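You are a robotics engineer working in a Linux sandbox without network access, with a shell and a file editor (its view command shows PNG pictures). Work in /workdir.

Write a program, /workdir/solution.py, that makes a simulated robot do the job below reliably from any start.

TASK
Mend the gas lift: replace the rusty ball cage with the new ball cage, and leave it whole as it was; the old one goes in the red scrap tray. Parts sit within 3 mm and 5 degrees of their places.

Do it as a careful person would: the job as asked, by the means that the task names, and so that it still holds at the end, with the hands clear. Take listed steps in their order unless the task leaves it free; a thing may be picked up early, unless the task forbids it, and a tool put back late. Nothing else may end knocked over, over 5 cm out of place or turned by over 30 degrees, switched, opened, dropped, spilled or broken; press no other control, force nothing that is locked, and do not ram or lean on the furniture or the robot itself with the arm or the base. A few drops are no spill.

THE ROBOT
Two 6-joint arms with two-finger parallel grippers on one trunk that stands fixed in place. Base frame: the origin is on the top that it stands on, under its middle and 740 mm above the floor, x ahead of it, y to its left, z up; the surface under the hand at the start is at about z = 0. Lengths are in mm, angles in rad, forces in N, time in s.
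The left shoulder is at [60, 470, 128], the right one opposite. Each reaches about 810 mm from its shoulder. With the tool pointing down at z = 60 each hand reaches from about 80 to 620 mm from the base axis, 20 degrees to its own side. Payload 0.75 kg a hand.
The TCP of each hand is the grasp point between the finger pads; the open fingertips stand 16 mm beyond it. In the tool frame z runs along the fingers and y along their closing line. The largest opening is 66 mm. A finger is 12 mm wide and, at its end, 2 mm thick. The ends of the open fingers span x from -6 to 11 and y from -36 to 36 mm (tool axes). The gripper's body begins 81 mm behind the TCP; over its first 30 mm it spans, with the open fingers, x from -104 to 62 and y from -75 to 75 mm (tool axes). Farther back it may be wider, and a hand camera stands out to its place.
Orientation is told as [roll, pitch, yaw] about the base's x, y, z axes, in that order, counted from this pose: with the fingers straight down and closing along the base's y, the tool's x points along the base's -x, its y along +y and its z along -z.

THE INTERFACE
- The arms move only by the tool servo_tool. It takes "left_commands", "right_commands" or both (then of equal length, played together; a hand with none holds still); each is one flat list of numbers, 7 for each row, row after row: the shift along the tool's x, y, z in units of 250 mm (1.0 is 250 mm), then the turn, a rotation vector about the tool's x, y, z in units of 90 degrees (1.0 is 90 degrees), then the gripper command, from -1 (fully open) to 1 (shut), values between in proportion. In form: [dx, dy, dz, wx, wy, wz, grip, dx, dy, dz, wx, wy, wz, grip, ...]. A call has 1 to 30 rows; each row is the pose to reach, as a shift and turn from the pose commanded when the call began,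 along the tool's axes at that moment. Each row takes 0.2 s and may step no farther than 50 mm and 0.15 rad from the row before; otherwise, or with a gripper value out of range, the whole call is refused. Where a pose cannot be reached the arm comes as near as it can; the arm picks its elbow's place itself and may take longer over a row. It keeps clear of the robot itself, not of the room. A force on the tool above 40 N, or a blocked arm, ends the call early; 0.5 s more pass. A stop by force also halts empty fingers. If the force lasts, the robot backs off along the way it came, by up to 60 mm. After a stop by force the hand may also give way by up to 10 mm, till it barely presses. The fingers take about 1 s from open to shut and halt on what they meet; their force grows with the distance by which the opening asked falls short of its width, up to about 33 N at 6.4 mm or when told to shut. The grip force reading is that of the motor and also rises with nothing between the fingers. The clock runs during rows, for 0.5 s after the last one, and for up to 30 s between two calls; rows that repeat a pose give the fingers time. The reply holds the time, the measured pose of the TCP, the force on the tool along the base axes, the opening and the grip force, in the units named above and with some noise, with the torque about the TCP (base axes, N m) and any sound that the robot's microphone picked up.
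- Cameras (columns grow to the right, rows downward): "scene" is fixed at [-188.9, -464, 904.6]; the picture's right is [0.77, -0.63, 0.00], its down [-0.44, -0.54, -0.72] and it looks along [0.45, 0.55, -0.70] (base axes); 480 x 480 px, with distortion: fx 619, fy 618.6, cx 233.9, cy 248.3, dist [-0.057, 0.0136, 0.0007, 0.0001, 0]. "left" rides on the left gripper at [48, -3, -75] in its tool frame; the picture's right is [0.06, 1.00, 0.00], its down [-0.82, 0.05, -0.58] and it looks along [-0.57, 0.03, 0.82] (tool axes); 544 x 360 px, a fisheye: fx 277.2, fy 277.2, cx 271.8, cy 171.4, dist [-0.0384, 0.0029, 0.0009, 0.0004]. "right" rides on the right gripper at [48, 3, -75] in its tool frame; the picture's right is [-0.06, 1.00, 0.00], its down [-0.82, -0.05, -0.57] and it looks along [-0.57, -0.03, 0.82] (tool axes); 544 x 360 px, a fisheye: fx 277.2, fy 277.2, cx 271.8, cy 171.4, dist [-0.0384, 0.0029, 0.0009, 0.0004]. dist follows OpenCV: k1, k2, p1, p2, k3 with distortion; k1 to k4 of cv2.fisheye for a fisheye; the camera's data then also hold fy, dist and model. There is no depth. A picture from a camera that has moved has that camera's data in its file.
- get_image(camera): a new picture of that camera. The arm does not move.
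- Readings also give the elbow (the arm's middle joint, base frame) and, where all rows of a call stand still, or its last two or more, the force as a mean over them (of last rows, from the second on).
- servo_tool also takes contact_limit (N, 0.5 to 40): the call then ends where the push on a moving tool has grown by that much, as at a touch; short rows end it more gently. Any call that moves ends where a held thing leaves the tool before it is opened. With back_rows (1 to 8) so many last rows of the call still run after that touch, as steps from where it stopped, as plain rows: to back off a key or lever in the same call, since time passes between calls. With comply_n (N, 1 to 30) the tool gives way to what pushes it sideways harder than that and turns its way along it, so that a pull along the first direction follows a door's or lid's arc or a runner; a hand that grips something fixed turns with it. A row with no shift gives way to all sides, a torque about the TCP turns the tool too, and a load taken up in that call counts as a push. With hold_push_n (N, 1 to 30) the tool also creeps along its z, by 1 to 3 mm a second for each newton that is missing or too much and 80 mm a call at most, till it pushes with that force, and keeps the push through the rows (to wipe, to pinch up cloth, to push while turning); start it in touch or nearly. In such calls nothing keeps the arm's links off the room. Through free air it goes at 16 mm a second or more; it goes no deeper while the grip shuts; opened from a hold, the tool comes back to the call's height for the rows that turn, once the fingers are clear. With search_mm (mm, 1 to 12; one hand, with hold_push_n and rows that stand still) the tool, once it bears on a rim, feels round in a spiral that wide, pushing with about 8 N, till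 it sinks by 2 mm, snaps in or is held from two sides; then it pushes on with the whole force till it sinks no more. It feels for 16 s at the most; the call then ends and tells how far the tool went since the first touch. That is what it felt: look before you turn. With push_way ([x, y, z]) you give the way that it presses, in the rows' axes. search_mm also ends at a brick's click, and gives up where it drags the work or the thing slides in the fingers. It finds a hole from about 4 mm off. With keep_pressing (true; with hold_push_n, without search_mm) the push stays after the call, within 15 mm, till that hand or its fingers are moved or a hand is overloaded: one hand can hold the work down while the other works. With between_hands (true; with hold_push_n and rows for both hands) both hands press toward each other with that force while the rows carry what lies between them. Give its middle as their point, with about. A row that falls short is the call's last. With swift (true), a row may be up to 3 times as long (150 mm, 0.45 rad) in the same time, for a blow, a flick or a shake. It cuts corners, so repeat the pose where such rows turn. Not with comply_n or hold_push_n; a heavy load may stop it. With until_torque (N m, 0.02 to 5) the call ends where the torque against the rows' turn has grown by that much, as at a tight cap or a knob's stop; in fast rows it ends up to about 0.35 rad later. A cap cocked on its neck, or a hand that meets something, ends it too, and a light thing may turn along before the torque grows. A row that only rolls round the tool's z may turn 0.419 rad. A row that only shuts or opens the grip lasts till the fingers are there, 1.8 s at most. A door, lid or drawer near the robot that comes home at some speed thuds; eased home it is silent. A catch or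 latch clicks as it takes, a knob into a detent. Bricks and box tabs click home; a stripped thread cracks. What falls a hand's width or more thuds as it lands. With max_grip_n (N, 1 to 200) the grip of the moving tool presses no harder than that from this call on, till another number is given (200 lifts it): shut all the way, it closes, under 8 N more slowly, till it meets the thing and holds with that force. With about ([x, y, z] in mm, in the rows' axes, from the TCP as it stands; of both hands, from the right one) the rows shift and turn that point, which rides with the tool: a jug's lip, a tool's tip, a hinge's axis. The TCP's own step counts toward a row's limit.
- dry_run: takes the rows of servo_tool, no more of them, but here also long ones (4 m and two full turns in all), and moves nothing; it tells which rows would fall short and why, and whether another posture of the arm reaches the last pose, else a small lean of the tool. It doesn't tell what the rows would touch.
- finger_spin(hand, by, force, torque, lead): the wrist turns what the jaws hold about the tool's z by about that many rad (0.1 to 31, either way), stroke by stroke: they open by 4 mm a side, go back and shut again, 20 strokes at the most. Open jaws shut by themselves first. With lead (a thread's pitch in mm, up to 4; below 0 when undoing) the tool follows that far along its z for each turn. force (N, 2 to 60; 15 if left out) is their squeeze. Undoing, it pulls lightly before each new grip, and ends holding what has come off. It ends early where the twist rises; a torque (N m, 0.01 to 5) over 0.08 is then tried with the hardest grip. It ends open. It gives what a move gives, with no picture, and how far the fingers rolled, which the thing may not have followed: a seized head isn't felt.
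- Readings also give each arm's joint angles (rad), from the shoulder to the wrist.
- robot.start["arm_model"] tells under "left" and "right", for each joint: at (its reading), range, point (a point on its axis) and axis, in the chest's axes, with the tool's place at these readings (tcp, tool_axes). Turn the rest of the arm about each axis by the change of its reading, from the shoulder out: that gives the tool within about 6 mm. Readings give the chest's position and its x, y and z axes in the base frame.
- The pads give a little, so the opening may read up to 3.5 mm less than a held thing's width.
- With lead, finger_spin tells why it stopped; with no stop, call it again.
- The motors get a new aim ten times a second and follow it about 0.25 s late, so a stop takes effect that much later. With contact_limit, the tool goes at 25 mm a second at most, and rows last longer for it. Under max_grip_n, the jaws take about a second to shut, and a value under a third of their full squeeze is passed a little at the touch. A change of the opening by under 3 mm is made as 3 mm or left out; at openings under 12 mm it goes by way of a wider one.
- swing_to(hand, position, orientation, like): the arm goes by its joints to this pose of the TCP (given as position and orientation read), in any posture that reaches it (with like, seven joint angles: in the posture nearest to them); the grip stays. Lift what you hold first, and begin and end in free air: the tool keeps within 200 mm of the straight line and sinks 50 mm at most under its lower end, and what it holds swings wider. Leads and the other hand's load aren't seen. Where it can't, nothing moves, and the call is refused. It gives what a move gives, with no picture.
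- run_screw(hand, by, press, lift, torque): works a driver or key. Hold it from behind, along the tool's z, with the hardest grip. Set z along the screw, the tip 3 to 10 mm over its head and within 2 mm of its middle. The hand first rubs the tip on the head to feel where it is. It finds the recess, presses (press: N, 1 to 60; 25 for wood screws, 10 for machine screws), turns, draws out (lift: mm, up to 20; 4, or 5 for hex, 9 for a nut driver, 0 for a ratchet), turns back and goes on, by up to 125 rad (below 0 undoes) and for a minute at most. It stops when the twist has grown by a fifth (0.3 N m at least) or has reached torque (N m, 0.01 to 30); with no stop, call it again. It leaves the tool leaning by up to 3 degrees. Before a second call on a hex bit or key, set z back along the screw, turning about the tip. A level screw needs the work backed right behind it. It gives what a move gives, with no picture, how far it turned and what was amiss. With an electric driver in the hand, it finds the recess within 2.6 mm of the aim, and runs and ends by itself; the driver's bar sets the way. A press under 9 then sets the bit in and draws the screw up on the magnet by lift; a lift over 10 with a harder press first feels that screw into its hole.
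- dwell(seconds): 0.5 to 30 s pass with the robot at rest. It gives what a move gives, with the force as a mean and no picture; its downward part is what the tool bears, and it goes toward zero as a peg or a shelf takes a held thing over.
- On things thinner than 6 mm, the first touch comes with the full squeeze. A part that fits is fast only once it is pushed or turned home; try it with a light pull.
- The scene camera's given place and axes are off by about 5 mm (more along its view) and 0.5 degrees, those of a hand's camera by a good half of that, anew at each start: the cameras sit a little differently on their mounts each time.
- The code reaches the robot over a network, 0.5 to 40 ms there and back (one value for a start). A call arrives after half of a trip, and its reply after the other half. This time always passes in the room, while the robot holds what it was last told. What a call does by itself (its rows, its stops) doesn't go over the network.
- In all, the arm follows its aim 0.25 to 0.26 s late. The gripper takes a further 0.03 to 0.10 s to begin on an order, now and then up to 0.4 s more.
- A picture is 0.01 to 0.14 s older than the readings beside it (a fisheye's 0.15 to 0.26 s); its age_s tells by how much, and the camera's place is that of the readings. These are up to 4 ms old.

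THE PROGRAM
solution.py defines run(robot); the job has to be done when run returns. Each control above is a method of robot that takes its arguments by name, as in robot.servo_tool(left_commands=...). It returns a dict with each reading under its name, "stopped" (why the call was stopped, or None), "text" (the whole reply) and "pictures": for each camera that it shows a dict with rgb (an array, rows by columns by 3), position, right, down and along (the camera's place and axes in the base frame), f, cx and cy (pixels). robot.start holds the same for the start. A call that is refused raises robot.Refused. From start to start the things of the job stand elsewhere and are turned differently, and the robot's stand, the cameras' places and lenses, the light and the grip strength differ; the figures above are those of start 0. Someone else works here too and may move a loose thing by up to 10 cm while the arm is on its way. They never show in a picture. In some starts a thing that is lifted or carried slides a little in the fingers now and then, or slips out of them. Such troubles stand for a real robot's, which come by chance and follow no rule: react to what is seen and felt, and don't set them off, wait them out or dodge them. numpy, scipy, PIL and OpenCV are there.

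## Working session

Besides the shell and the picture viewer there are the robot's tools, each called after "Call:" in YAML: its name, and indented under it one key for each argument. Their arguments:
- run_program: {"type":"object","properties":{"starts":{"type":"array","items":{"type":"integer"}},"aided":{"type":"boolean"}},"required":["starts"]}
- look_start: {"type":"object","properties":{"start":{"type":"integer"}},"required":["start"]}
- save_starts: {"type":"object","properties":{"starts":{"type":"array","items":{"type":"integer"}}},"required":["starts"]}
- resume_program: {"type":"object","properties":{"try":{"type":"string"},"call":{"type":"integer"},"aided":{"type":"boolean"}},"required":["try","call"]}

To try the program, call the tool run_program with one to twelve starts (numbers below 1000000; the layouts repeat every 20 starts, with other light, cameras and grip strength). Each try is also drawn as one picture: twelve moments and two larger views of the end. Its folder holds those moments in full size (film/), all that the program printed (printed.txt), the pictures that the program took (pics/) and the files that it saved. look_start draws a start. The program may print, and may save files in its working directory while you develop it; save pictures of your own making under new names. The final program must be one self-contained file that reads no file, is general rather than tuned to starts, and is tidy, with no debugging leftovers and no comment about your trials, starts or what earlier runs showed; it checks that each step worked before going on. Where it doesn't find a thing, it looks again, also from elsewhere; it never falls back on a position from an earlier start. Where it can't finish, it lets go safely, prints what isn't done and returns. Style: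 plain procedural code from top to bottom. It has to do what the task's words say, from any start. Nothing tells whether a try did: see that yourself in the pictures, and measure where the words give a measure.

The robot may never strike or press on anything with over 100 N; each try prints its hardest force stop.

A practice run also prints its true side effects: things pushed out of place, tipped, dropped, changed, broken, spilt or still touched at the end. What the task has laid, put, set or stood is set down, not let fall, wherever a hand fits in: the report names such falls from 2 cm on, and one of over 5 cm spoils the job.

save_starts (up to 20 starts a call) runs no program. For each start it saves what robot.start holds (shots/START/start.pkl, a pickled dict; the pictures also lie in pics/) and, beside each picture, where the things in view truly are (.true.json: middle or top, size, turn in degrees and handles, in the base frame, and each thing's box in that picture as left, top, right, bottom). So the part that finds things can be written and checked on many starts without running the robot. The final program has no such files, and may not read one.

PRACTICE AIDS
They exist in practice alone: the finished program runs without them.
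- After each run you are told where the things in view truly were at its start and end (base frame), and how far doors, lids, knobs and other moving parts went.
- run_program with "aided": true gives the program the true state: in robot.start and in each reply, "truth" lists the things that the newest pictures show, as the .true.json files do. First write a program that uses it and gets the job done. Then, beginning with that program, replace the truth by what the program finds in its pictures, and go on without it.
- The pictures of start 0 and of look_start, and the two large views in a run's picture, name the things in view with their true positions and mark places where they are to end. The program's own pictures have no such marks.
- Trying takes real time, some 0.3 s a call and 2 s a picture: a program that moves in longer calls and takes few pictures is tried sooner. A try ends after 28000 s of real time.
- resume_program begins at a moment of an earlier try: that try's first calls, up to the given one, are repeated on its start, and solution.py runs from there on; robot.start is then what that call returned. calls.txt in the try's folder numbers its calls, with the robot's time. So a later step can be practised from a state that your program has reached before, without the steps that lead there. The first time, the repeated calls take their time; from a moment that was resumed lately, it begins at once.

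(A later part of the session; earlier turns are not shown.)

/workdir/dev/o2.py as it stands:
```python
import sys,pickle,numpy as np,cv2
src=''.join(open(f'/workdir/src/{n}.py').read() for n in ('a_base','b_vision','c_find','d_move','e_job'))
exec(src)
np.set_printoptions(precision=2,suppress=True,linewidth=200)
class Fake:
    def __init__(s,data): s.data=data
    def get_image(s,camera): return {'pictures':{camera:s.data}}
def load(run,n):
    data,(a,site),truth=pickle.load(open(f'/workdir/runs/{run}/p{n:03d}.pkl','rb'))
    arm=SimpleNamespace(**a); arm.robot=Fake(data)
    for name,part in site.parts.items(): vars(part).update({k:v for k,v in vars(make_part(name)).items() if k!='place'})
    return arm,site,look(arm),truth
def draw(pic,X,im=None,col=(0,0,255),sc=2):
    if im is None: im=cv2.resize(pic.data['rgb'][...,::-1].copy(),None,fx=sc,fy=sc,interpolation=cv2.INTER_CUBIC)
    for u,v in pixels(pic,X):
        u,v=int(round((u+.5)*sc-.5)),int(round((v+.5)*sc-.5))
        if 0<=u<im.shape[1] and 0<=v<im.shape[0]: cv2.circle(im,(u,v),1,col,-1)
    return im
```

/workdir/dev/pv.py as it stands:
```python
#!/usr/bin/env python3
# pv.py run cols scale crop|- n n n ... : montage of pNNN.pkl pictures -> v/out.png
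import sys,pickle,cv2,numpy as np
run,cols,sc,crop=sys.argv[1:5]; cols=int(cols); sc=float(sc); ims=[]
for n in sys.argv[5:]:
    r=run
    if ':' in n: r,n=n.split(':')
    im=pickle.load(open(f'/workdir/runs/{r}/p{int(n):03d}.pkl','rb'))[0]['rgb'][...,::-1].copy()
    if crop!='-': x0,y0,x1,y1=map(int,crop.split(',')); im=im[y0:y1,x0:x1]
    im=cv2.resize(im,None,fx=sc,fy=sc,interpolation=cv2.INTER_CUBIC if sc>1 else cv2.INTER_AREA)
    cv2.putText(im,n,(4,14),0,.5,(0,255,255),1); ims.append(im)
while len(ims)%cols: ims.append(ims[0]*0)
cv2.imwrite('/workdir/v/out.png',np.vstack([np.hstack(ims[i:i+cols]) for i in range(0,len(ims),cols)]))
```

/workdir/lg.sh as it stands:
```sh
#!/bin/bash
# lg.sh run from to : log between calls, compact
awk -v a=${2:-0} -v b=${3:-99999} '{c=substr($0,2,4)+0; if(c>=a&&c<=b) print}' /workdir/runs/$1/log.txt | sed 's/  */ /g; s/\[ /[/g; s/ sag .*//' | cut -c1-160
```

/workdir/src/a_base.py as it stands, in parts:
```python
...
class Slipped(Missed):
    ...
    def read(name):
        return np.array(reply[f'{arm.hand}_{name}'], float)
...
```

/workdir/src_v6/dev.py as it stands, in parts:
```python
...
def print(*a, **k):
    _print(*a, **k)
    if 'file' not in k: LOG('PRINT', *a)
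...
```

Call:
run_program:
  starts: [17,102,110,111,112,113,114,115,116,117,118,119]
  aided: true

```text
start 17: the program ran to its end; ended at 840 s after 824 calls; force stops 0; side effects: none; picture: runs/035_start17/film.png
truly, at the start (base frame, mm): new ball cage middle [167.0, 83.0, 22.0], turned -90.0 degrees; outer column middle [287.0, -87.0, 153.0], turned -90.0 degrees; column end cap middle [287.0, -86.0, 243.0], turned -90.0 degrees; red scrap tray top [288.0, 117.0, 4.0], turned -85.0 degrees; arm pad middle [342.0, 449.0, 37.0], turned -90.0 degrees; pad plate middle [420.0, 449.0, 21.0], turned -90.0 degrees; armrest leaflet middle [566.0, 604.0, 133.0], turned -90.0 degrees; armrest column middle [367.0, 835.0, 105.0], turned -90.0 degrees
truly, at the end (base frame, mm): new ball cage middle [287.0, -87.0, 219.0], turned -112.0 degrees; outer column middle [287.0, -86.0, 153.0], turned -79.0 degrees; column end cap middle [287.0, -86.0, 243.0], turned -81.0 degrees; rusty ball cage middle [270.0, 102.0, 7.0], turned -93.0 degrees; red scrap tray top [281.0, 116.0, 4.0], turned -87.0 degrees; arm pad middle [342.0, 449.0, 37.0], turned -90.0 degrees; pad plate middle [420.0, 449.0, 21.0], turned -90.0 degrees; armrest leaflet middle [566.0, 604.0, 133.0], turned -90.0 degrees; armrest column middle [367.0, 835.0, 105.0], turned -90.0 degrees
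brass washer: it sits askew in the fingers or jams, and needs a new hold; trying again
Done: the new ball cage is in, the lift is whole, and the rusty cage lies in the scrap tray.

start 102: the program ran to its end; ended at 740 s after 709 calls; force stops 0; side effects: none; picture: runs/035_start102/film.png
truly, at the start (base frame, mm): new ball cage middle [167.0, 83.0, 22.0], turned -90.0 degrees; outer column middle [287.0, -87.0, 153.0], turned -90.0 degrees; column end cap middle [287.0, -86.0, 243.0], turned -90.0 degrees; red scrap tray top [287.0, 102.0, 4.0], turned -59.0 degrees; arm pad middle [342.0, 449.0, 37.0], turned -90.0 degrees; pad plate middle [420.0, 449.0, 21.0], turned -90.0 degrees; armrest leaflet middle [566.0, 604.0, 133.0], turned -90.0 degrees; armrest column middle [367.0, 835.0, 105.0], turned -90.0 degrees
truly, at the end (base frame, mm): new ball cage middle [287.0, -87.0, 219.0], turned -109.0 degrees; outer column middle [287.0, -86.0, 153.0], turned -83.0 degrees; column end cap middle [287.0, -86.0, 243.0], turned -89.0 degrees; rusty ball cage middle [286.0, 85.0, 7.0], turned -128.0 degrees; red scrap tray top [290.0, 98.0, 4.0], turned -59.0 degrees; arm pad middle [342.0, 449.0, 37.0], turned -90.0 degrees; pad plate middle [420.0, 449.0, 21.0], turned -90.0 degrees; armrest leaflet middle [566.0, 604.0, 133.0], turned -90.0 degrees; armrest column middle [367.0, 835.0, 105.0], turned -90.0 degrees
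Done: the new ball cage is in, the lift is whole, and the rusty cage lies in the scrap tray.

start 110: the program ran to its end; ended at 795 s after 747 calls; force stops 0; side effects: none; picture: runs/035_start110/film.png
truly, at the start (base frame, mm): new ball cage middle [167.0, 12.0, 22.0], turned -90.0 degrees; outer column middle [287.0, -157.0, 153.0], turned -90.0 degrees; column end cap middle [287.0, -157.0, 243.0], turned -90.0 degrees; red scrap tray top [304.0, 9.0, 4.0], turned -57.0 degrees; arm pad middle [342.0, 378.0, 37.0], turned -90.0 degrees; pad plate middle [420.0, 378.0, 21.0], turned -90.0 degrees; armrest leaflet middle [566.0, 533.0, 133.0], turned -90.0 degrees; armrest column middle [367.0, 764.0, 105.0], turned -90.0 degrees; height trigger middle [227.0, 738.0, 31.0], turned -90.0 degrees; post collar middle [292.0, 778.0, 24.0], turned -90.0 degrees
truly, at the end (base frame, mm): new ball cage middle [288.0, -157.0, 219.0], turned -117.0 degrees; outer column middle [287.0, -157.0, 153.0], turned -79.0 degrees; column end cap middle [287.0, -157.0, 243.0], turned -83.0 degrees; rusty ball cage middle [309.0, -12.0, 7.0], turned -144.0 degrees; red scrap tray top [304.0, 6.0, 4.0], turned -57.0 degrees; arm pad middle [342.0, 378.0, 37.0], turned -90.0 degrees; pad plate middle [420.0, 378.0, 21.0], turned -90.0 degrees; armrest leaflet middle [566.0, 533.0, 133.0], turned -90.0 degrees; armrest column middle [367.0, 764.0, 105.0], turned -90.0 degrees; height trigger middle [227.0, 738.0, 31.0], turned -90.0 degrees; post collar middle [292.0, 778.0, 24.0], turned -90.0 degrees
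fibre washer: it is not on the lift; trying again
Done: the new ball cage is in, the lift is whole, and the rusty cage lies in the scrap tray.

start 111: the program ran to its end; ended at 739 s after 703 calls; force stops 0; side effects: none; picture: runs/035_start111/film.png
truly, at the start (base frame, mm): new ball cage middle [96.0, 83.0, 22.0], turned -90.0 degrees; outer column middle [217.0, -87.0, 153.0], turned -90.0 degrees; column end cap middle [216.0, -86.0, 243.0], turned -90.0 degrees; red scrap tray top [221.0, 69.0, 4.0], turned -118.0 degrees; arm pad middle [271.0, 449.0, 37.0], turned -90.0 degrees; pad plate middle [349.0, 449.0, 21.0], turned -90.0 degrees; armrest leaflet middle [495.0, 604.0, 133.0], turned -90.0 degrees; armrest column middle [296.0, 835.0, 105.0], turned -90.0 degrees
truly, at the end (base frame, mm): new ball cage middle [217.0, -86.0, 219.0], turned -88.0 degrees; outer column middle [217.0, -86.0, 153.0], turned -97.0 degrees; column end cap middle [217.0, -86.0, 243.0], turned -95.0 degrees; rusty ball cage middle [218.0, 59.0, 7.0], turned -160.0 degrees; red scrap tray top [220.0, 62.0, 4.0], turned -118.0 degrees; arm pad middle [271.0, 449.0, 37.0], turned -90.0 degrees; pad plate middle [349.0, 449.0, 21.0], turned -90.0 degrees; armrest leaflet middle [495.0, 604.0, 133.0], turned -90.0 degrees; armrest column middle [296.0, 835.0, 105.0], turned -90.0 degrees
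Done: the new ball cage is in, the lift is whole, and the rusty cage lies in the scrap tray.

start 112: the program ran to its end; ended at 748 s after 707 calls; force stops 0; side effects: none; picture: runs/035_start112/film.png
truly, at the start (base frame, mm): new ball cage middle [167.0, 12.0, 22.0], turned -90.0 degrees; outer column middle [287.0, -157.0, 153.0], turned -90.0 degrees; column end cap middle [287.0, -157.0, 243.0], turned -90.0 degrees; red scrap tray top [303.0, 34.0, 4.0], turned -83.0 degrees; arm pad middle [342.0, 378.0, 37.0], turned -90.0 degrees; pad plate middle [420.0, 378.0, 21.0], turned -90.0 degrees; armrest leaflet middle [566.0, 533.0, 133.0], turned -90.0 degrees; armrest column middle [367.0, 764.0, 105.0], turned -90.0 degrees; height trigger middle [227.0, 738.0, 31.0], turned -90.0 degrees; post collar middle [292.0, 778.0, 24.0], turned -90.0 degrees
truly, at the end (base frame, mm): new ball cage middle [287.0, -158.0, 219.0], turned -106.0 degrees; outer column middle [288.0, -157.0, 153.0], turned -84.0 degrees; column end cap middle [288.0, -157.0, 243.0], turned -85.0 degrees; rusty ball cage middle [302.0, 23.0, 7.0], turned -80.0 degrees; red scrap tray top [303.0, 34.0, 4.0], turned -83.0 degrees; arm pad middle [342.0, 378.0, 37.0], turned -90.0 degrees; pad plate middle [420.0, 378.0, 21.0], turned -90.0 degrees; armrest leaflet middle [566.0, 533.0, 133.0], turned -90.0 degrees; armrest column middle [367.0, 764.0, 105.0], turned -90.0 degrees; height trigger middle [227.0, 738.0, 31.0], turned -90.0 degrees; post collar middle [292.0, 778.0, 24.0], turned -90.0 degrees
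Done: the new ball cage is in, the lift is whole, and the rusty cage lies in the scrap tray.

start 113: the program ran to its end; ended at 893 s after 864 calls; force stops 0; side effects: none; picture: runs/035_start113/film.png
truly, at the start (base frame, mm): new ball cage middle [167.0, 12.0, 22.0], turned -90.0 degrees; outer column middle [287.0, -157.0, 153.0], turned -90.0 degrees; column end cap middle [287.0, -157.0, 243.0], turned -90.0 degrees; red scrap tray top [302.0, 75.0, 4.0], turned -108.0 degrees; arm pad middle [342.0, 378.0, 37.0], turned -90.0 degrees; pad plate middle [420.0, 378.0, 21.0], turned -90.0 degrees; armrest leaflet middle [566.0, 533.0, 133.0], turned -90.0 degrees; armrest column middle [367.0, 764.0, 105.0], turned -90.0 degrees; height trigger middle [227.0, 738.0, 31.0], turned -90.0 degrees; post collar middle [292.0, 778.0, 24.0], turned -90.0 degrees
truly, at the end (base frame, mm): new ball cage middle [287.0, -157.0, 219.0], turned -100.0 degrees; outer column middle [287.0, -157.0, 153.0], turned -78.0 degrees; column end cap middle [287.0, -157.0, 243.0], turned -170.0 degrees; rusty ball cage middle [291.0, 54.0, 7.0], turned -94.0 degrees; red scrap tray top [301.0, 75.0, 4.0], turned -109.0 degrees; arm pad middle [342.0, 378.0, 37.0], turned -90.0 degrees; pad plate middle [420.0, 378.0, 21.0], turned -90.0 degrees; armrest leaflet middle [566.0, 533.0, 133.0], turned -90.0 degrees; armrest column middle [367.0, 764.0, 105.0], turned -90.0 degrees; height trigger middle [227.0, 738.0, 31.0], turned -90.0 degrees; post collar middle [292.0, 778.0, 24.0], turned -90.0 degrees
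column: it sits askew in the fingers or jams, and needs a new hold; trying again
Done: the new ball cage is in, the lift is whole, and the rusty cage lies in the scrap tray.

start 114: the program ran to its end; ended at 807 s after 754 calls; force stops 0; side effects: none; picture: runs/035_start114/film.png
truly, at the start (base frame, mm): new ball cage middle [167.0, 12.0, 22.0], turned -90.0 degrees; outer column middle [287.0, -157.0, 153.0], turned -90.0 degrees; column end cap middle [287.0, -157.0, 243.0], turned -90.0 degrees; red scrap tray top [316.0, 64.0, 4.0], turned -93.0 degrees; arm pad middle [342.0, 378.0, 37.0], turned -90.0 degrees; pad plate middle [420.0, 378.0, 21.0], turned -90.0 degrees; armrest leaflet middle [566.0, 533.0, 133.0], turned -90.0 degrees; armrest column middle [367.0, 764.0, 105.0], turned -90.0 degrees; height trigger middle [227.0, 738.0, 31.0], turned -90.0 degrees; post collar middle [292.0, 778.0, 24.0], turned -90.0 degrees
truly, at the end (base frame, mm): new ball cage middle [287.0, -157.0, 219.0], turned -107.0 degrees; outer column middle [287.0, -157.0, 153.0], turned -85.0 degrees; column end cap middle [287.0, -157.0, 243.0], turned -82.0 degrees; rusty ball cage middle [311.0, 44.0, 7.0], turned -115.0 degrees; red scrap tray top [316.0, 65.0, 4.0], turned -93.0 degrees; arm pad middle [342.0, 378.0, 37.0], turned -90.0 degrees; pad plate middle [420.0, 378.0, 21.0], turned -90.0 degrees; armrest leaflet middle [566.0, 533.0, 133.0], turned -90.0 degrees; armrest column middle [367.0, 764.0, 105.0], turned -90.0 degrees; height trigger middle [227.0, 738.0, 31.0], turned -90.0 degrees; post collar middle [292.0, 778.0, 24.0], turned -90.0 degrees
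race: the fingers did not shut squarely on it (24.4 mm); trying again
Done: the new ball cage is in, the lift is whole, and the rusty cage lies in the scrap tray.

start 115: the program ran to its end; ended at 198 s after 160 calls; force stops 0; side effects: none; picture: runs/035_start115/film.png
truly, at the start (base frame, mm): new ball cage middle [167.0, 83.0, 22.0], turned -90.0 degrees; outer column middle [287.0, -87.0, 153.0], turned -90.0 degrees; column end cap middle [287.0, -86.0, 243.0], turned -90.0 degrees; red scrap tray top [310.0, 119.0, 4.0], turned -66.0 degrees; arm pad middle [342.0, 449.0, 37.0], turned -90.0 degrees; pad plate middle [420.0, 449.0, 21.0], turned -90.0 degrees; armrest leaflet middle [566.0, 604.0, 133.0], turned -90.0 degrees; armrest column middle [367.0, 835.0, 105.0], turned -90.0 degrees
truly, at the end (base frame, mm): rubber bumper middle [287.0, -86.0, 206.0], turned -89.0 degrees; bearing race middle [287.0, -87.0, 214.0], turned -89.0 degrees; new ball cage middle [167.0, 83.0, 22.0], turned -90.0 degrees; bearing race middle [287.0, -87.0, 224.0], turned -89.0 degrees; fibre washer middle [287.0, -86.0, 228.0], turned -85.0 degrees; outer column middle [365.0, -359.0, 25.0], turned -111.0 degrees; brass washer middle [243.0, -327.0, 2.0], turned 176.0 degrees; retaining clip middle [307.0, -395.0, 5.0], turned -138.0 degrees; column end cap middle [316.0, -472.0, 18.0], turned -150.0 degrees; rusty ball cage middle [287.0, -87.0, 219.0], turned -89.0 degrees; red scrap tray top [310.0, 119.0, 4.0], turned -66.0 degrees; arm pad middle [342.0, 449.0, 37.0], turned -90.0 degrees; pad plate middle [420.0, 449.0, 21.0], turned -90.0 degrees; armrest leaflet middle [566.0, 604.0, 133.0], turned -90.0 degrees; armrest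 column middle [367.0, 835.0, 105.0], turned -90.0 degrees
column: it slipped out of the fingers; trying again
Stopped: the column was not found within reach.
Not done: park the column, park the fibre washer, park the race, scrap the rusty cage, put on the new cage, put on the race, put on the fibre washer, put on the column, put on the brass washer, put on the clip, put on the cap

start 116: the program ran to its end; ended at 845 s after 788 calls; force stops 0; side effects: none; picture: runs/035_start116/film.png
truly, at the start (base frame, mm): new ball cage middle [238.0, 12.0, 22.0], turned -90.0 degrees; outer column middle [358.0, -157.0, 153.0], turned -90.0 degrees; column end cap middle [358.0, -157.0, 243.0], turned -90.0 degrees; red scrap tray top [394.0, -3.0, 4.0], turned -94.0 degrees; arm pad middle [413.0, 378.0, 37.0], turned -90.0 degrees; pad plate middle [491.0, 378.0, 21.0], turned -90.0 degrees; height trigger middle [298.0, 738.0, 31.0], turned -90.0 degrees; armrest column middle [438.0, 764.0, 105.0], turned -90.0 degrees; armrest leaflet middle [637.0, 533.0, 133.0], turned -90.0 degrees; post collar middle [363.0, 778.0, 24.0], turned -90.0 degrees
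truly, at the end (base frame, mm): new ball cage middle [358.0, -158.0, 219.0], turned -113.0 degrees; outer column middle [358.0, -157.0, 153.0], turned -88.0 degrees; column end cap middle [358.0, -157.0, 243.0], turned -89.0 degrees; rusty ball cage middle [403.0, -7.0, 7.0], turned -141.0 degrees; red scrap tray top [394.0, -7.0, 4.0], turned -94.0 degrees; arm pad middle [413.0, 378.0, 37.0], turned -90.0 degrees; pad plate middle [491.0, 378.0, 21.0], turned -90.0 degrees; height trigger middle [298.0, 738.0, 31.0], turned -90.0 degrees; armrest column middle [438.0, 764.0, 105.0], turned -90.0 degrees; armrest leaflet middle [637.0, 533.0, 133.0], turned -90.0 degrees; post collar middle [363.0, 778.0, 24.0], turned -90.0 degrees
fibre washer: it is not on the lift; trying again
Done: the new ball cage is in, the lift is whole, and the rusty cage lies in the scrap tray.

start 117: the program ran to its end; ended at 308 s after 252 calls; force stops 0; side effects: none; picture: runs/035_start117/film.png
truly, at the start (base frame, mm): new ball cage middle [167.0, 83.0, 22.0], turned -90.0 degrees; outer column middle [287.0, -87.0, 153.0], turned -90.0 degrees; column end cap middle [287.0, -86.0, 243.0], turned -90.0 degrees; red scrap tray top [288.0, 117.0, 4.0], turned -85.0 degrees; arm pad middle [342.0, 449.0, 37.0], turned -90.0 degrees; pad plate middle [420.0, 449.0, 21.0], turned -90.0 degrees; armrest leaflet middle [566.0, 604.0, 133.0], turned -90.0 degrees; armrest column middle [367.0, 835.0, 105.0], turned -90.0 degrees
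truly, at the end (base frame, mm): rubber bumper middle [287.0, -86.0, 206.0], turned -92.0 degrees; bearing race middle [287.0, -86.0, 214.0], turned -92.0 degrees; new ball cage middle [167.0, 83.0, 22.0], turned -90.0 degrees; bearing race middle [287.0, -87.0, 224.0], turned -94.0 degrees; fibre washer middle [385.0, -270.0, 2.0], turned -8.0 degrees; outer column middle [427.0, -259.0, 80.0], turned -118.0 degrees; brass washer middle [270.0, -328.0, 2.0], turned -129.0 degrees; retaining clip middle [296.0, -383.0, 5.0], turned -139.0 degrees; column end cap middle [309.0, -460.0, 18.0], turned -148.0 degrees; rusty ball cage middle [287.0, -86.0, 219.0], turned -92.0 degrees; red scrap tray top [288.0, 117.0, 4.0], turned -85.0 degrees; arm pad middle [342.0, 449.0, 37.0], turned -90.0 degrees; pad plate middle [420.0, 449.0, 21.0], turned -90.0 degrees; armrest leaflet middle [566.0, 604.0, 133.0], turned -90.0 degrees; armrest column middle [367.0, 835.0, 105.0], turned -90.0 degrees
fibre washer: it is not on the lift; trying again
fibre washer: it slipped out of the fingers; trying again
Stopped: the fibre washer was not found within reach.
Not done: park the fibre washer, park the race, scrap the rusty cage, put on the new cage, put on the race, put on the fibre washer, put on the column, put on the brass washer, put on the clip, put on the cap

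start 118: the program ran to its end; ended at 822 s after 779 calls; force stops 0; side effects: none; picture: runs/035_start118/film.png
truly, at the start (base frame, mm): new ball cage middle [167.0, 83.0, 22.0], turned -90.0 degrees; outer column middle [287.0, -87.0, 153.0], turned -90.0 degrees; column end cap middle [287.0, -86.0, 243.0], turned -90.0 degrees; red scrap tray top [303.0, 57.0, 4.0], turned -79.0 degrees; arm pad middle [342.0, 449.0, 37.0], turned -90.0 degrees; pad plate middle [420.0, 449.0, 21.0], turned -90.0 degrees; armrest leaflet middle [566.0, 604.0, 133.0], turned -90.0 degrees; armrest column middle [367.0, 835.0, 105.0], turned -90.0 degrees
truly, at the end (base frame, mm): new ball cage middle [287.0, -87.0, 219.0], turned -98.0 degrees; outer column middle [287.0, -86.0, 153.0], turned -86.0 degrees; column end cap middle [287.0, -86.0, 243.0], turned -90.0 degrees; rusty ball cage middle [296.0, 42.0, 7.0], turned -168.0 degrees; red scrap tray top [301.0, 51.0, 4.0], turned -79.0 degrees; arm pad middle [342.0, 449.0, 37.0], turned -90.0 degrees; pad plate middle [420.0, 449.0, 21.0], turned -90.0 degrees; armrest leaflet middle [566.0, 604.0, 133.0], turned -90.0 degrees; armrest column middle [367.0, 835.0, 105.0], turned -90.0 degrees
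fibre washer: it is not on the lift; trying again
Done: the new ball cage is in, the lift is whole, and the rusty cage lies in the scrap tray.

start 119: the program ran to its end; ended at 959 s after 859 calls; force stops 0; side effects: none; picture: runs/035_start119/film.png
truly, at the start (base frame, mm): new ball cage middle [167.0, 83.0, 22.0], turned -90.0 degrees; outer column middle [287.0, -87.0, 153.0], turned -90.0 degrees; column end cap middle [287.0, -86.0, 243.0], turned -90.0 degrees; red scrap tray top [295.0, 57.0, 4.0], turned -67.0 degrees; arm pad middle [342.0, 449.0, 37.0], turned -90.0 degrees; pad plate middle [420.0, 449.0, 21.0], turned -90.0 degrees; armrest leaflet middle [566.0, 604.0, 133.0], turned -90.0 degrees; armrest column middle [367.0, 835.0, 105.0], turned -90.0 degrees
truly, at the end (base frame, mm): new ball cage middle [287.0, -86.0, 219.0], turned -100.0 degrees; outer column middle [287.0, -86.0, 153.0], turned -79.0 degrees; column end cap middle [287.0, -86.0, 243.0], turned -86.0 degrees; rusty ball cage middle [295.0, 38.0, 7.0], turned -173.0 degrees; red scrap tray top [294.0, 52.0, 4.0], turned -67.0 degrees; arm pad middle [342.0, 449.0, 37.0], turned -90.0 degrees; pad plate middle [420.0, 449.0, 21.0], turned -90.0 degrees; armrest leaflet middle [566.0, 604.0, 133.0], turned -90.0 degrees; armrest column middle [367.0, 835.0, 105.0], turned -90.0 degrees
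fibre washer: it is not on the lift; trying again
Done: the new ball cage is in, the lift is whole, and the rusty cage lies in the scrap tray.
```

```bash
cd /workdir && cp -r src src_v7; ./lg.sh 035_start115 125 142 | grep -v nudge | cut -c1-170 | head -40; echo; ./lg.sh 035_start117 160 260 | grep -v -E "nudge|fit_part" | cut -c1-150 | head -90
```

```text
[125 140.2] slide [275.7 -84.3 263.3] miss [-0.9 -1.1 4.5] F [-5.1 -10.2 -7.9]
[126 142.6] slide [275.8 -84.3 269.5] miss [-0.1 0.4 -2.5] F [3.2 6.8 5.6]
[127 145.1] slide [275.8 -84.3 190.1] miss [0.8 0.0 1.1] F [1.7 5.1 2.8]
[128 145.1] look p011 tip [277.8 -82.1 186.8] w 63.3 
[128 145.1] fit_part column 0.73 [275.6 -82.8 73.5] d [-0.2 1.5 0.5] tilt [0.4 -0.1]
[128 145.1] descend [276.6 -84.3 191.2] to [275.6 -82.8 178.5] () F [1.7 5.1 2.8]
[133 148.8] descended False miss [1.2 -1.0 -0.1]
[134 150.4] grip 0 -> 49.6 tip [278.0 -81.7 173.7] F [1.1 1.9 0.4]
[134 150.4] GRASPED column w 49.6 tip-foot [0.9 0.4 105.0]
[135 154.7] slide [276.7 -83.9 263.5] miss [-1.8 -1.3 -1.7] F [-2.8 -6.0 -12.4]
[136 154.7] look p012 tip [277.2 -80.1 361.8] w 49.6 [('outer', [287.0, -85.0, 341.0], 1), ('colum', [316.0, -472.0, 18.0], 0)]
[136 154.7] fit_part column 0.86 [275.9 -83.1 262.1] d [1.0 2.2 0.3] tilt [0.3 0.7]
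[136 154.7] load column [54.1 0.2 101.5] [-28.7 -0.1]
[137 154.7] STOPPED stopped in row 23 (right hand): the held thing left the tool; the commanded pose is now the measured one
[137 154.7] TEXT ['heard: thud']
[137 160.6] PRINT column: it slipped out of the fingers; trying again
[138 162.3] grip 63 -> 62.5 tip [476.0 -398.0 209.1] F [1.5 1.4 0.1]
[139 164.6] travel True [464.8 -399.2 229.5] miss [0.6 1.0 6.7] [0.5 -0.9 -0.1]
[140 164.6] look p013 tip [465.4 -398.2 236.2] w 62.5 
[140 164.6] identify column None None
[141 167.1] travel True [474.6 -397.5 329.5] miss [-1.0 0.5 5.3] [0.4 -0.9 0.3]
[142 167.1] look p014 tip [473.7 -396.9 334.8] w 62.5 
[142 167.1] identify column None None

[160 181.8] look p014 tip [298.5 -96.5 266.5] w 37.4 
[160 181.8] fit_lift 0.72 moves tip by [0.1 0.0 0.0] off [0.8 0.6 0.3 -6.6 -1.0 0.1] [298.7 -98.3]
[161 183.6] slide [298.7 -98.3 242.5] miss [0.6 2.0 -5.3] F [0.3 2.7 0.8]
[162 184.7] grip 14 -> 13.4 tip [299.5 -96.5 237.2] F [1.3 2.2 0.6]
[162 184.7] descend [299.5 -96.5 237.2] to [298.7 -98.3 220.5] (6.0,) F [1.3 2.2 0.6]
[169 189.8] descended True miss [0.0 -0.2 5.0]
[170 190.5] ease tip [298.5 -99.0 225.9] F [-3.4 -6.2 -6.0]
[171 191.6] grip 37 -> 37.4 tip [299.0 -98.6 226.0] F [2.4 3.6 2.1]
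[171 191.6] FELT fibre washer -4.0 at 225.5 tip [299.0 -98.6 226.0] ()
[172 193.5] slide [298.7 -98.3 263.5] miss [-0.7 -1.1 2.8] F [-5.9 -10.3 -7.6]
[172 193.5] PRINT fibre washer: it is not on the lift; trying again
[172 193.5] ===== column park real 245
[173 194.8] grip 63 -> 63.4 tip [298.3 -98.8 266.3] F [2.4 1.8 3.0]
[174 199.0] travel True [468.0 -398.4 229.5] miss [1.7 1.8 -2.6] [0.3 0.1 0.2]
[175 199.0] look p015 tip [469.7 -396.6 226.9] w 63.4 
[175 199.0] identify column [475.4 -400.4 -7.3] [0.0 0.0 1.0]
[176 201.9] travel True [475.4 -400.4 182.2] miss [-0.3 -0.5 0.4] [0.2 -0.4 -0.1]
[177 201.9] look p016 tip [477.6 -400.4 178.3] w 63.4 
[177 201.9] identify column [477.9 -399.0 -6.4] [0.0 0.0 1.0]
[178 204.7] slide [477.9 -399.0 110.6] miss [-0.7 -0.8 1.4] F [5.6 0.0 2.0]
[179 204.7] look p017 tip [479.7 -399.3 107.8] w 63.4 
[179 204.7] descend [477.3 -399.7 112.1] to [475.4 -396.7 99.8] () F [5.6 0.0 2.0]
[186 209.7] descended False miss [-1.2 -0.6 -0.8]
[187 211.4] grip 0 -> 49.6 tip [476.8 -396.8 94.3] F [3.8 1.5 0.0]
[187 211.4] GRASPED column w 49.6 tip-foot [-3.8 1.7 104.8]
[188 213.1] slide [476.8 -396.8 129.3] miss [-1.7 -0.3 -3.6] F [-4.5 -1.2 -8.1]
[189 215.4] travel True [430.8 -272.8 110.0] miss [-4.2 -0.5 -1.1] [-0.1 0.6 -0.0]
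[190 215.4] look p018 tip [433.9 -269.7 208.0] w 49.6 [('outer', [425.0, -256.0, 193.0], 3), ('colum', [309.0, -460.0, 18.0], 0)]
[190 215.4] load column [56.2 -0.1 97.9] [-31.2 0.0]
[191 217.4] slide [430.8 -272.8 14.0] miss [1.9 -4.2 1.7] F [3.3 0.8 -2.0]
[191 217.4] descend [432.7 -277.0 15.7] to [430.8 -272.8 -16.0] () F [3.3 0.8 -2.0]
[201 224.7] descended True miss [3.5 2.2 14.7]
[202 225.4] ease tip [428.8 -273.4 96.6] F [-3.5 -1.0 -4.8]
[203 226.5] grip 63 -> 63.4 tip [428.9 -273.0 96.9] F [-3.3 -0.3 -2.3]
[204 229.1] slide [428.9 -273.0 176.4] miss [0.4 -0.0 4.0] F [-4.3 -1.1 -4.3]
[205 230.4] grip 37 -> 37.4 tip [429.4 -272.8 180.7] F [-2.4 -0.3 -2.0]
[206 235.5] travel True [468.0 -398.4 73.4] miss [2.9 2.5 0.3] [0.4 -0.5 0.1]
[207 235.5] look p019 tip [471.0 -395.9 73.7] w 37.4 
[207 235.5] identify fibre washer [470.7 -397.5 0.0] [0.0 0.0 1.0]
[208 237.3] travel True [470.7 -397.5 33.4] miss [1.7 -0.7 0.7] [0.4 -0.2 -0.1]
[209 237.3] look p020 tip [472.4 -398.2 34.1] w 37.4 
[209 237.3] identify fibre washer [471.2 -396.5 0.0] [0.0 0.0 1.0]
[210 239.0] slide [471.2 -396.5 13.6] miss [1.7 0.6 0.4] F [6.5 0.5 2.2]
[210 239.0] descend [472.9 -395.9 14.0] to [471.2 -396.5 -14.0] () F [6.5 0.5 2.2]
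[220 246.2] descended True miss [0.7 0.5 9.5]
[221 246.9] ease tip [471.9 -396.0 -4.4] F [-0.4 0.7 5.8]
[222 248.0] grip 0 -> 21.8 tip [473.1 -397.7 -4.3] F [1.6 0.1 1.7]
[222 248.0] GRASPED fibre washer w 21.8 tip-foot [1.9 -1.2 -4.3]
[223 249.7] slide [473.1 -397.7 30.7] miss [-0.0 0.1 -1.5] F [-4.3 0.3 -2.7]
[224 249.7] STOPPED stopped in row 27 (right hand): the held thing left the tool; the commanded pose is now the measured one
[224 249.7] TEXT ['heard: thud']
[224 256.1] PRINT fibre washer: it slipped out of the fingers; trying again
[225 257.4] grip 37 -> 37.1 tip [226.9 -283.0 110.1] F [1.3 0.4 0.3]
[226 258.9] travel True [220.2 -290.5 73.4] miss [0.9 1.4 -2.3] [0.2 0.2 0.0]
[227 258.9] look p021 tip [221.1 -289.0 71.1] w 37.1 
[227 258.9] identify fibre washer None None
[228 261.1] travel True [226.9 -283.0 173.4] miss [-0.5 0.1 1.2] [0.2 -0.1 -0.3]
[229 261.1] look p022 tip [226.4 -282.9 174.6] w 37.1 
[229 261.1] identify fibre washer None None
[229 261.1] travel False [128.1 -288.6 173.4] miss [98.3 5.7 1.2] [0.2 -0.1 -21.5]
[230 265.7] travel True [232.5 -381.8 173.4] miss [-0.7 1.5 -0.8] [0.6 -0.1 0.1]
[231 265.7] look p023 tip [231.8 -380.3 172.6] w 37.1 
[231 265.7] identify fibre washer [383.2 -283.9 0.0] [0.0 0.0 1.0]
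[232 270.3] travel True [290.5 -101.1 280.0] miss [-1.4 -1.7 7.6] [0.5 -0.5 0.4]
[233 270.3] look p024 tip [289.1 -102.8 287.6] w 37.1 
[233 270.3] identify fibre washer [268.0 65.5 0.0] [0.0 0.0 1.0]
[234 274.8] travel True [268.0 65.5 33.4] miss [-0.9 1.0 -1.1] [0.1 -0.2 0.3]
[235 274.8] look p025 tip [267.1 66.5 32.3] w 37.1 
[235 274.8] identify fibre washer None None
[236 279.9] travel True [398.8 -205.3 280.0] miss [-1.6 -0.1 1.5] [0.2 0.3 0.2]
[237 279.9] look p026 tip [397.3 -205.4 281.5] w 37.1 
[237 279.9] identify fibre washer [393.6 -286.1 0.0] [0.0 0.0 1.0]
[237 279.9] travel False [176.3 -150.5 280.0] miss [221.0 -54.9 1.5] [-24.5 18.2 -31.0]
[238 283.6] travel True [143.2 -78.7 280.0] miss [-1.3 1.0 -2.4] [-0.6 -0.1 -0.0]
[239 283.6] look p027 tip [141.9 -77.7 277.6] w 37.1 
[239 283.6] identify fibre washer None None
[240 286.5] travel True [234.9 -190.1 280.0] miss [1.1 2.1 -2.7] [0.1 0.1 0.2]
[241 286.5] look p028 tip [236.0 -188.1 277.3] w 37.1 
[241 286.5] identify fibre washer [395.8 -281.4 0.0] [0.0 0.0 1.0]
[242 289.6] travel True [345.8 -305.0 280.0] miss [1.9 -0.1 -1.6] [0.2 0.4 -0.1]
[243 289.6] look p029 tip [347.7 -305.1 278.4] w 37.1 
[243 289.6] identify fibre washer [391.0 -285.1 0.0] [0.0 0.0 1.0]
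[244 293.3] travel True [106.9 -204.1 280.0] miss [-1.6 0.2 -2.6] [-0.2 -0.3 0.1]
[245 293.3] look p030 tip [105.3 -203.9 277.4] w 37.1 
[245 293.3] identify fibre washer [394.6 -274.3 0.0] [0.0 0.0 1.0]
[245 293.3] travel False [276.7 -431.8 280.0] miss [-171.4 227.9 -2.6] [-0.4 -0.1 70.1]
[246 297.9] travel True [456.1 -414.3 280.0] miss [-0.4 -0.6 0.2] [0.9 0.5 0.1]
[247 297.9] look p031 tip [455.8 -414.9 280.2] w 37.1 
[247 297.9] identify fibre washer [387.7 -289.3 0.0] [0.0 0.0 1.0]
[248 301.3] travel True [215.6 -314.4 280.0] miss [-0.3 -0.6 0.2] [-0.3 -0.3 0.2]
```

View /workdir/runs/035_start115/film.png

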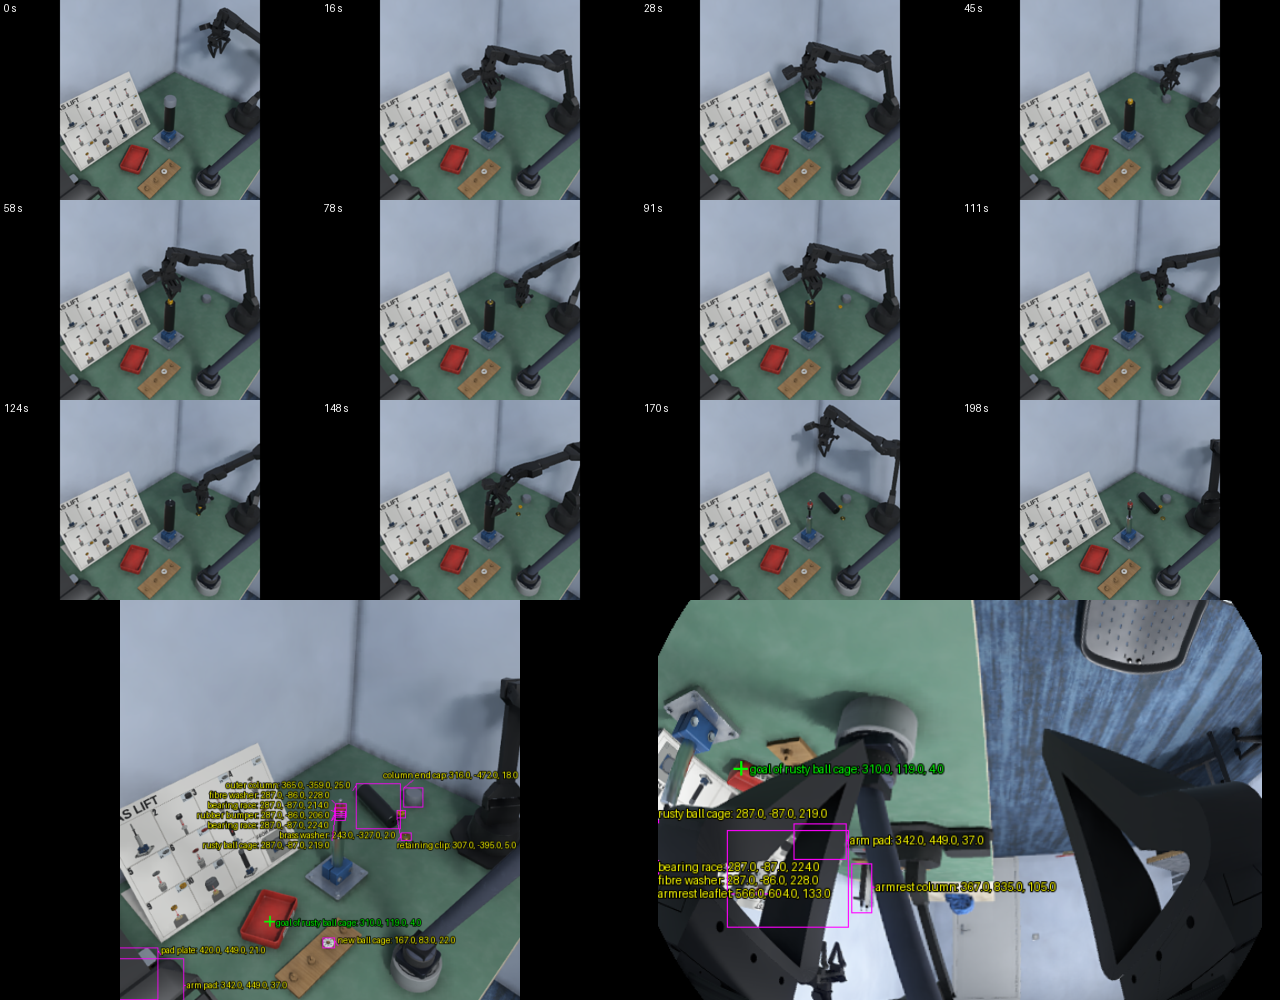

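```bash
cd /workdir && cat > /tmp/t11.py <<'E'
exec(open('/workdir/dev/o2.py').read())
arm,site,pic,truth=load('035_start115',14)
print(np.degrees(arm.limits)); print(arm.points, arm.axes, arm.tcp, np.degrees(arm.zero))
print(truth)
E
python3 /tmp/t11.py; python3 dev/pv.py 035_start115 3 0.75 - 13 14 15 16 17 18 19 20 21; ./lg.sh 035_start113 $(grep "===== column put_on" runs/035_start113/log.txt | sed -E 's/^\[ *([0-9]+).*/\1/') 9999 | grep -v nudge | head -70 | cut -c1-150
```

```text
[[-175.  175.]
 [-104.   70.]
 [   2.  178.]
 [-175.  175.]
 [-105.  126.]
 [-175.  175.]]
[[  60.  -469.9   80. ]
 [  60.  -469.9  128. ]
 [  17.4 -469.9  430.9]
 [ 207.  -469.8  494.3]
 [ 301.9 -469.8  526.1]
 [ 301.1 -469.9  421.3]] [array([0., 0., 1.]), array([-0.,  1.,  0.]), array([-0.,  1.,  0.]), array([0.95, 0.  , 0.32]), array([-0.,  1., -0.]), array([-0.01, -0.  , -1.  ])] [ 300.6 -470.   326.3] [  0.03 -19.24  90.75  -0.06 108.89  -0.24]
[{'name': 'new ball cage', 'centre': [167.0, 83.0, 22.0], 'size': [24.0, 24.0, 6.0], 'yaw': -90.0, 'tilt': 0, 'foot_top_z': [19.0, 25.0]}, {'name': 'outer column', 'centre': [365.0, -359.0, 25.0], 'size': [50.0, 50.0, 160.0], 'yaw': -111.0, 'tilt': 90, 'foot_top_z': [-8.0, 58.0]}, {'name': 'brass washer', 'centre': [243.0, -327.0, 2.0], 'size': [28.0, 28.0, 4.0], 'yaw': 176.0, 'tilt': 0, 'foot_top_z': [0.0, 4.0]}, {'name': 'retaining clip', 'centre': [307.0, -395.0, 5.0], 'size': [22.0, 22.0, 10.0], 'yaw': -138.0, 'tilt': 0, 'foot_top_z': [0.0, 10.0]}, {'name': 'column end cap', 'centre': [316.0, -472.0, 18.0], 'size': [54.0, 54.0, 35.0], 'yaw': -150.0, 'tilt': 0, 'foot_top_z': [0.0, 35.0]}, {'name': 'red scrap tray', 'top': [310.0, 119.0, 4.0], 'size': [120.0, 80.0], 'yaw': -66.0}, {'name': 'arm pad', 'centre': [342.0, 449.0, 37.0], 'size':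 [224.0, 58.0, 38.0], 'yaw': -90.0, 'tilt': 0, 'foot_top_z': [18.0, 56.0]}, {'name': 'pad plate', 'centre': [420.0, 449.0, 21.0], 'size': [190.0, 42.0, 5.0], 'yaw': -90.0, 'tilt': 0, 'foot_top_z': [18.0, 23.0]}, {'name': 'armrest leaflet', 'centre': [566.0, 604.0, 133.0], 'size': [420.0, 193.0, 265.0], 'yaw': -90.0, 'tilt': 0, 'foot_top_z': [0.0, 265.0]}, {'name': 'armrest column', 'centre': [367.0, 835.0, 105.0], 'size': [112.0, 42.0, 191.0], 'yaw': -90.0, 'tilt': 0, 'foot_top_z': [9.0, 200.0]}]
[455 486.6] slide [292.2 -153.0 263.5] miss [-1.7 -0.1 0.4] F [-3.9 -6.0 -6.2]
[455 486.6] ===== column put_on real 589
[456 488.8] grip 63 -> 63.1 tip [290.5 -153.0 264.1] F [-1.3 -1.3 -0.5]
[457 492.7] travel True [467.5 -397.8 229.5] miss [2.0 0.3 -2.3] [0.6 -0.0 0.1]
[458 492.7] look p035 tip [469.4 -397.4 227.2] w 63.1 
[458 492.7] fit_part column 0.62 [474.9 -395.0 -5.8] d [2.8 0.7 -5.8] tilt [-0.4 -0.2]
[458 492.7] fit_part column 0.61 [475.1 -394.9 -5.9] d [1.2 0.8 -1.9] tilt [-0.5 -0.3]
[458 492.7] fit_part column 0.62 [474.7 -395.2 -5.6] d [4.4 0.5 -9.6] tilt [-0.4 -0.2]
[458 492.7] fit_part column 0.62 [475.2 -394.8 -6.0] d [1.3 0.8 2.0] tilt [-0.5 -0.3]
[458 492.7] fit_part column 0.53 [471.4 -401.2 -0.4] d [2.9 -3.7 -8.4] tilt [-0.0 1.9]
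[458 492.7] identify column [474.9 -395.0 -5.8] [0.0 0.0 1.0]
[459 495.9] travel True [474.9 -395.0 183.7] miss [-0.2 -0.2 1.6] [0.3 -0.3 -0.0]
[460 495.9] look p036 tip [477.2 -394.7 181.1] w 63.1 
[460 495.9] fit_part column 0.70 [477.0 -396.0 -1.8] d [4.2 -0.6 -1.8] tilt [-1.1 0.1]
[460 495.9] fit_part column 0.71 [473.0 -395.4 -2.4] d [-3.4 -0.1 1.6] tilt [1.0 -0.1]
[460 495.9] fit_part column 0.69 [476.9 -396.1 -1.8] d [7.7 1.0 -5.8] tilt [-1.0 0.1]
[460 495.9] fit_part column 0.71 [473.4 -395.4 -2.5] d [-8.3 -0.1 5.5] tilt [0.9 -0.1]
[460 495.9] identify column [473.4 -395.4 -2.5] [0.0 0.0 1.0]
[461 498.5] slide [473.4 -395.4 114.5] miss [-0.6 0.3 2.5] F [5.5 -0.3 1.8]
[462 498.5] look p037 tip [475.3 -394.7 112.7] w 63.1 
[462 498.5] fit_part column 0.72 [473.7 -395.6 1.1] d [0.3 -0.1 3.6] tilt [-0.1 0.1]
[462 498.5] descend [472.8 -395.1 117.0] to [473.7 -395.6 106.1] () F [5.5 -0.3 1.8]
[468 503.1] descended False miss [0.2 -0.6 0.4]
[469 504.8] grip 0 -> 48.9 tip [476.3 -395.0 101.8] F [3.1 0.0 5.6]
[469 504.8] GRASPED column w 48.9 tip-foot [0.2 -0.1 108.5]
[470 506.5] slide [476.3 -395.0 136.8] miss [-2.3 -1.1 -3.6] F [-4.0 -0.4 -7.0]
[471 511.4] travel True [316.0 -306.7 271.5] miss [0.2 -0.6 -2.0] [-0.2 -0.0 0.1]
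[472 511.4] look p038 tip [320.8 -299.5 369.9] w 48.1 [('outer', [312.0, -307.0, 348.0], 3), ('colum', [301.0, -474.0, 18.0], 0)]
[472 511.4] fit_lift 0.58 moves tip by [-0.4 0.2 0.1] off [-0.3 0.1 -0.1 2.3 -1.9 0.6] [292.0 -152.8]
[472 511.4] fit_part column 0.80 [315.8 -306.3 269.3] d [0.3 0.6 -0.3] tilt [1.9 2.9]
[472 511.4] fit_part column 0.80 [315.8 -306.3 269.3] d [0.3 0.6 -0.3] tilt [1.9 2.9]
[472 511.4] fit_part column 0.80 [315.7 -306.3 269.3] d [-0.0 -0.1 -0.0] tilt [1.9 2.9]
[472 511.4] fit_part column 0.61 [324.2 -299.8 270.6] d [8.9 7.4 7.0] tilt [-1.3 0.4]
[472 511.4] fit_part column 0.60 [324.3 -299.9 270.7] d [0.1 -0.2 0.0] tilt [-1.4 0.5]
[472 511.4] fit_part column 0.35 [316.3 -305.8 259.2] d [1.2 1.7 1.6] tilt [1.3 2.1]
[472 511.4] fit_part column 0.36 [316.2 -305.8 261.1] d [-0.0 0.0 1.9] tilt [1.3 2.2]
[472 511.4] fit_part column 0.31 [316.9 -305.0 252.6] d [2.1 2.9 0.9] tilt [0.7 1.3]
[472 511.4] fit_part column 0.32 [316.8 -305.3 252.6] d [-0.1 -0.2 0.1] tilt [0.7 1.4]
[472 511.4] fit_part column 0.30 [316.1 -307.4 248.5] d [1.4 0.8 2.9] tilt [1.3 3.3]
[472 511.4] fit_part column 0.30 [316.1 -307.4 250.8] d [-0.0 0.0 2.3] tilt [1.4 3.4]
[472 511.4] fit_part column 0.27 [315.8 -307.7 244.0] d [1.3 0.8 4.3] tilt [1.5 3.2]
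[472 511.4] fit_part column 0.28 [316.6 -307.1 246.0] d [0.8 0.6 2.1] tilt [1.0 2.8]
[472 511.4] fit_part column 0.30 [316.8 -307.1 232.9] d [2.5 1.7 -0.8] tilt [0.7 2.4]
[472 511.4] fit_part column 0.28 [316.9 -307.1 232.7] d [0.1 -0.0 -0.1] tilt [0.6 2.4]
[472 511.4] fit_part column 0.34 [319.1 -305.2 226.7] d [5.1 3.9 -1.0] tilt [-0.6 1.2]
[472 511.4] fit_part column 0.33 [319.9 -304.4 225.6] d [0.8 0.8 -1.1] tilt [-1.0 0.8]
[472 511.4] fit_part column 0.33 [319.8 -304.3 222.4] d [5.9 5.1 0.8] tilt [-1.1 0.5]
[472 511.4] fit_part column 0.32 [320.4 -303.9 223.7] d [0.6 0.4 1.3] tilt [-1.3 0.4]
[472 511.4] fit_part column 0.36 [321.8 -302.0 215.9] d [8.1 7.8 0.2] tilt [-2.1 -0.9]
[472 511.4] fit_part column 0.38 [322.4 -301.5 215.2] d [0.6 0.5 -0.7] tilt [-2.4 -1.1]
[472 511.4] load column [59.8 -0.4 99.1] [-31.4 0.2]
[473 516.0] slide [292.2 -153.0 301.5] miss [-3.1 0.6 -3.2] F [-0.7 -1.5 -7.7]
[474 516.0] look p039 tip [291.2 -148.9 399.1] w 48.1 [('outer', [285.0, -157.0, 377.0], 1), ('colum', [301.0, -474.0, 18.0], 0)]
[474 516.0] fit_part column 0.87 [289.5 -152.3 298.3] d [0.3 0.1 0.0] tilt [0.3 0.8]
[474 516.0] load column [59.6 -0.6 99.3] [-31.3 0.3]
[475 518.2] slide [292.0 -152.8 241.0] miss [0.8 -1.1 -1.5] F [2.6 4.9 1.7]
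[475 518.2] descend [292.8 -153.9 239.5] to [292.0 -152.8 220.0] (7,) F [2.6 4.9 1.7]
[485 525.5] descended False miss [0.4 1.1 0.4]
[486 527.6] slide [292.0 -152.8 161.0] miss [1.2 1.3 -1.4] F [1.8 5.1 1.1]
[486 527.6] descend [293.3 -151.5 159.6] to [292.0 -152.8 143.0] (7,) F [1.8 5.1 1.1]
[495 534.2] descended False miss [0.4 -0.4 0.3]
[496 536.2] slide [292.0 -152.8 207.0] miss [0.3 0.3 0.5] F [2.8 4.9 0.2]
[496 536.2] descend [292.3 -152.5 207.5] to [292.0 -152.8 171.0] (7,) F [2.8 4.9 0.2]
[500 539.0] descended True miss [0.3 0.2 35.8]
[501 540.3] slide [291.1 -151.9 207.0] miss [-0.3 -0.9 -0.1] F [0.3 -0.8 -8.7]
[501 540.3] descend [290.8 -152.8 206.9] to [291.1 -151.9 171.0] (7,) F [0.3 -0.8 -8.7]
[514 549.7] descended True miss [0.4 -0.1 14.9]
[515 551.2] slide [292.2 -154.6 207.0] miss [-2.1 0.6 -1.0] F [-3.5 1.7 -8.0]
[515 551.2] descend [290.1 -154.1 206.0] to [292.2 -154.6 171.0] (7,) F [-3.5 1.7 -8.0]
[528 560.8] descended True miss [-0.9 0.9 16.5]
```

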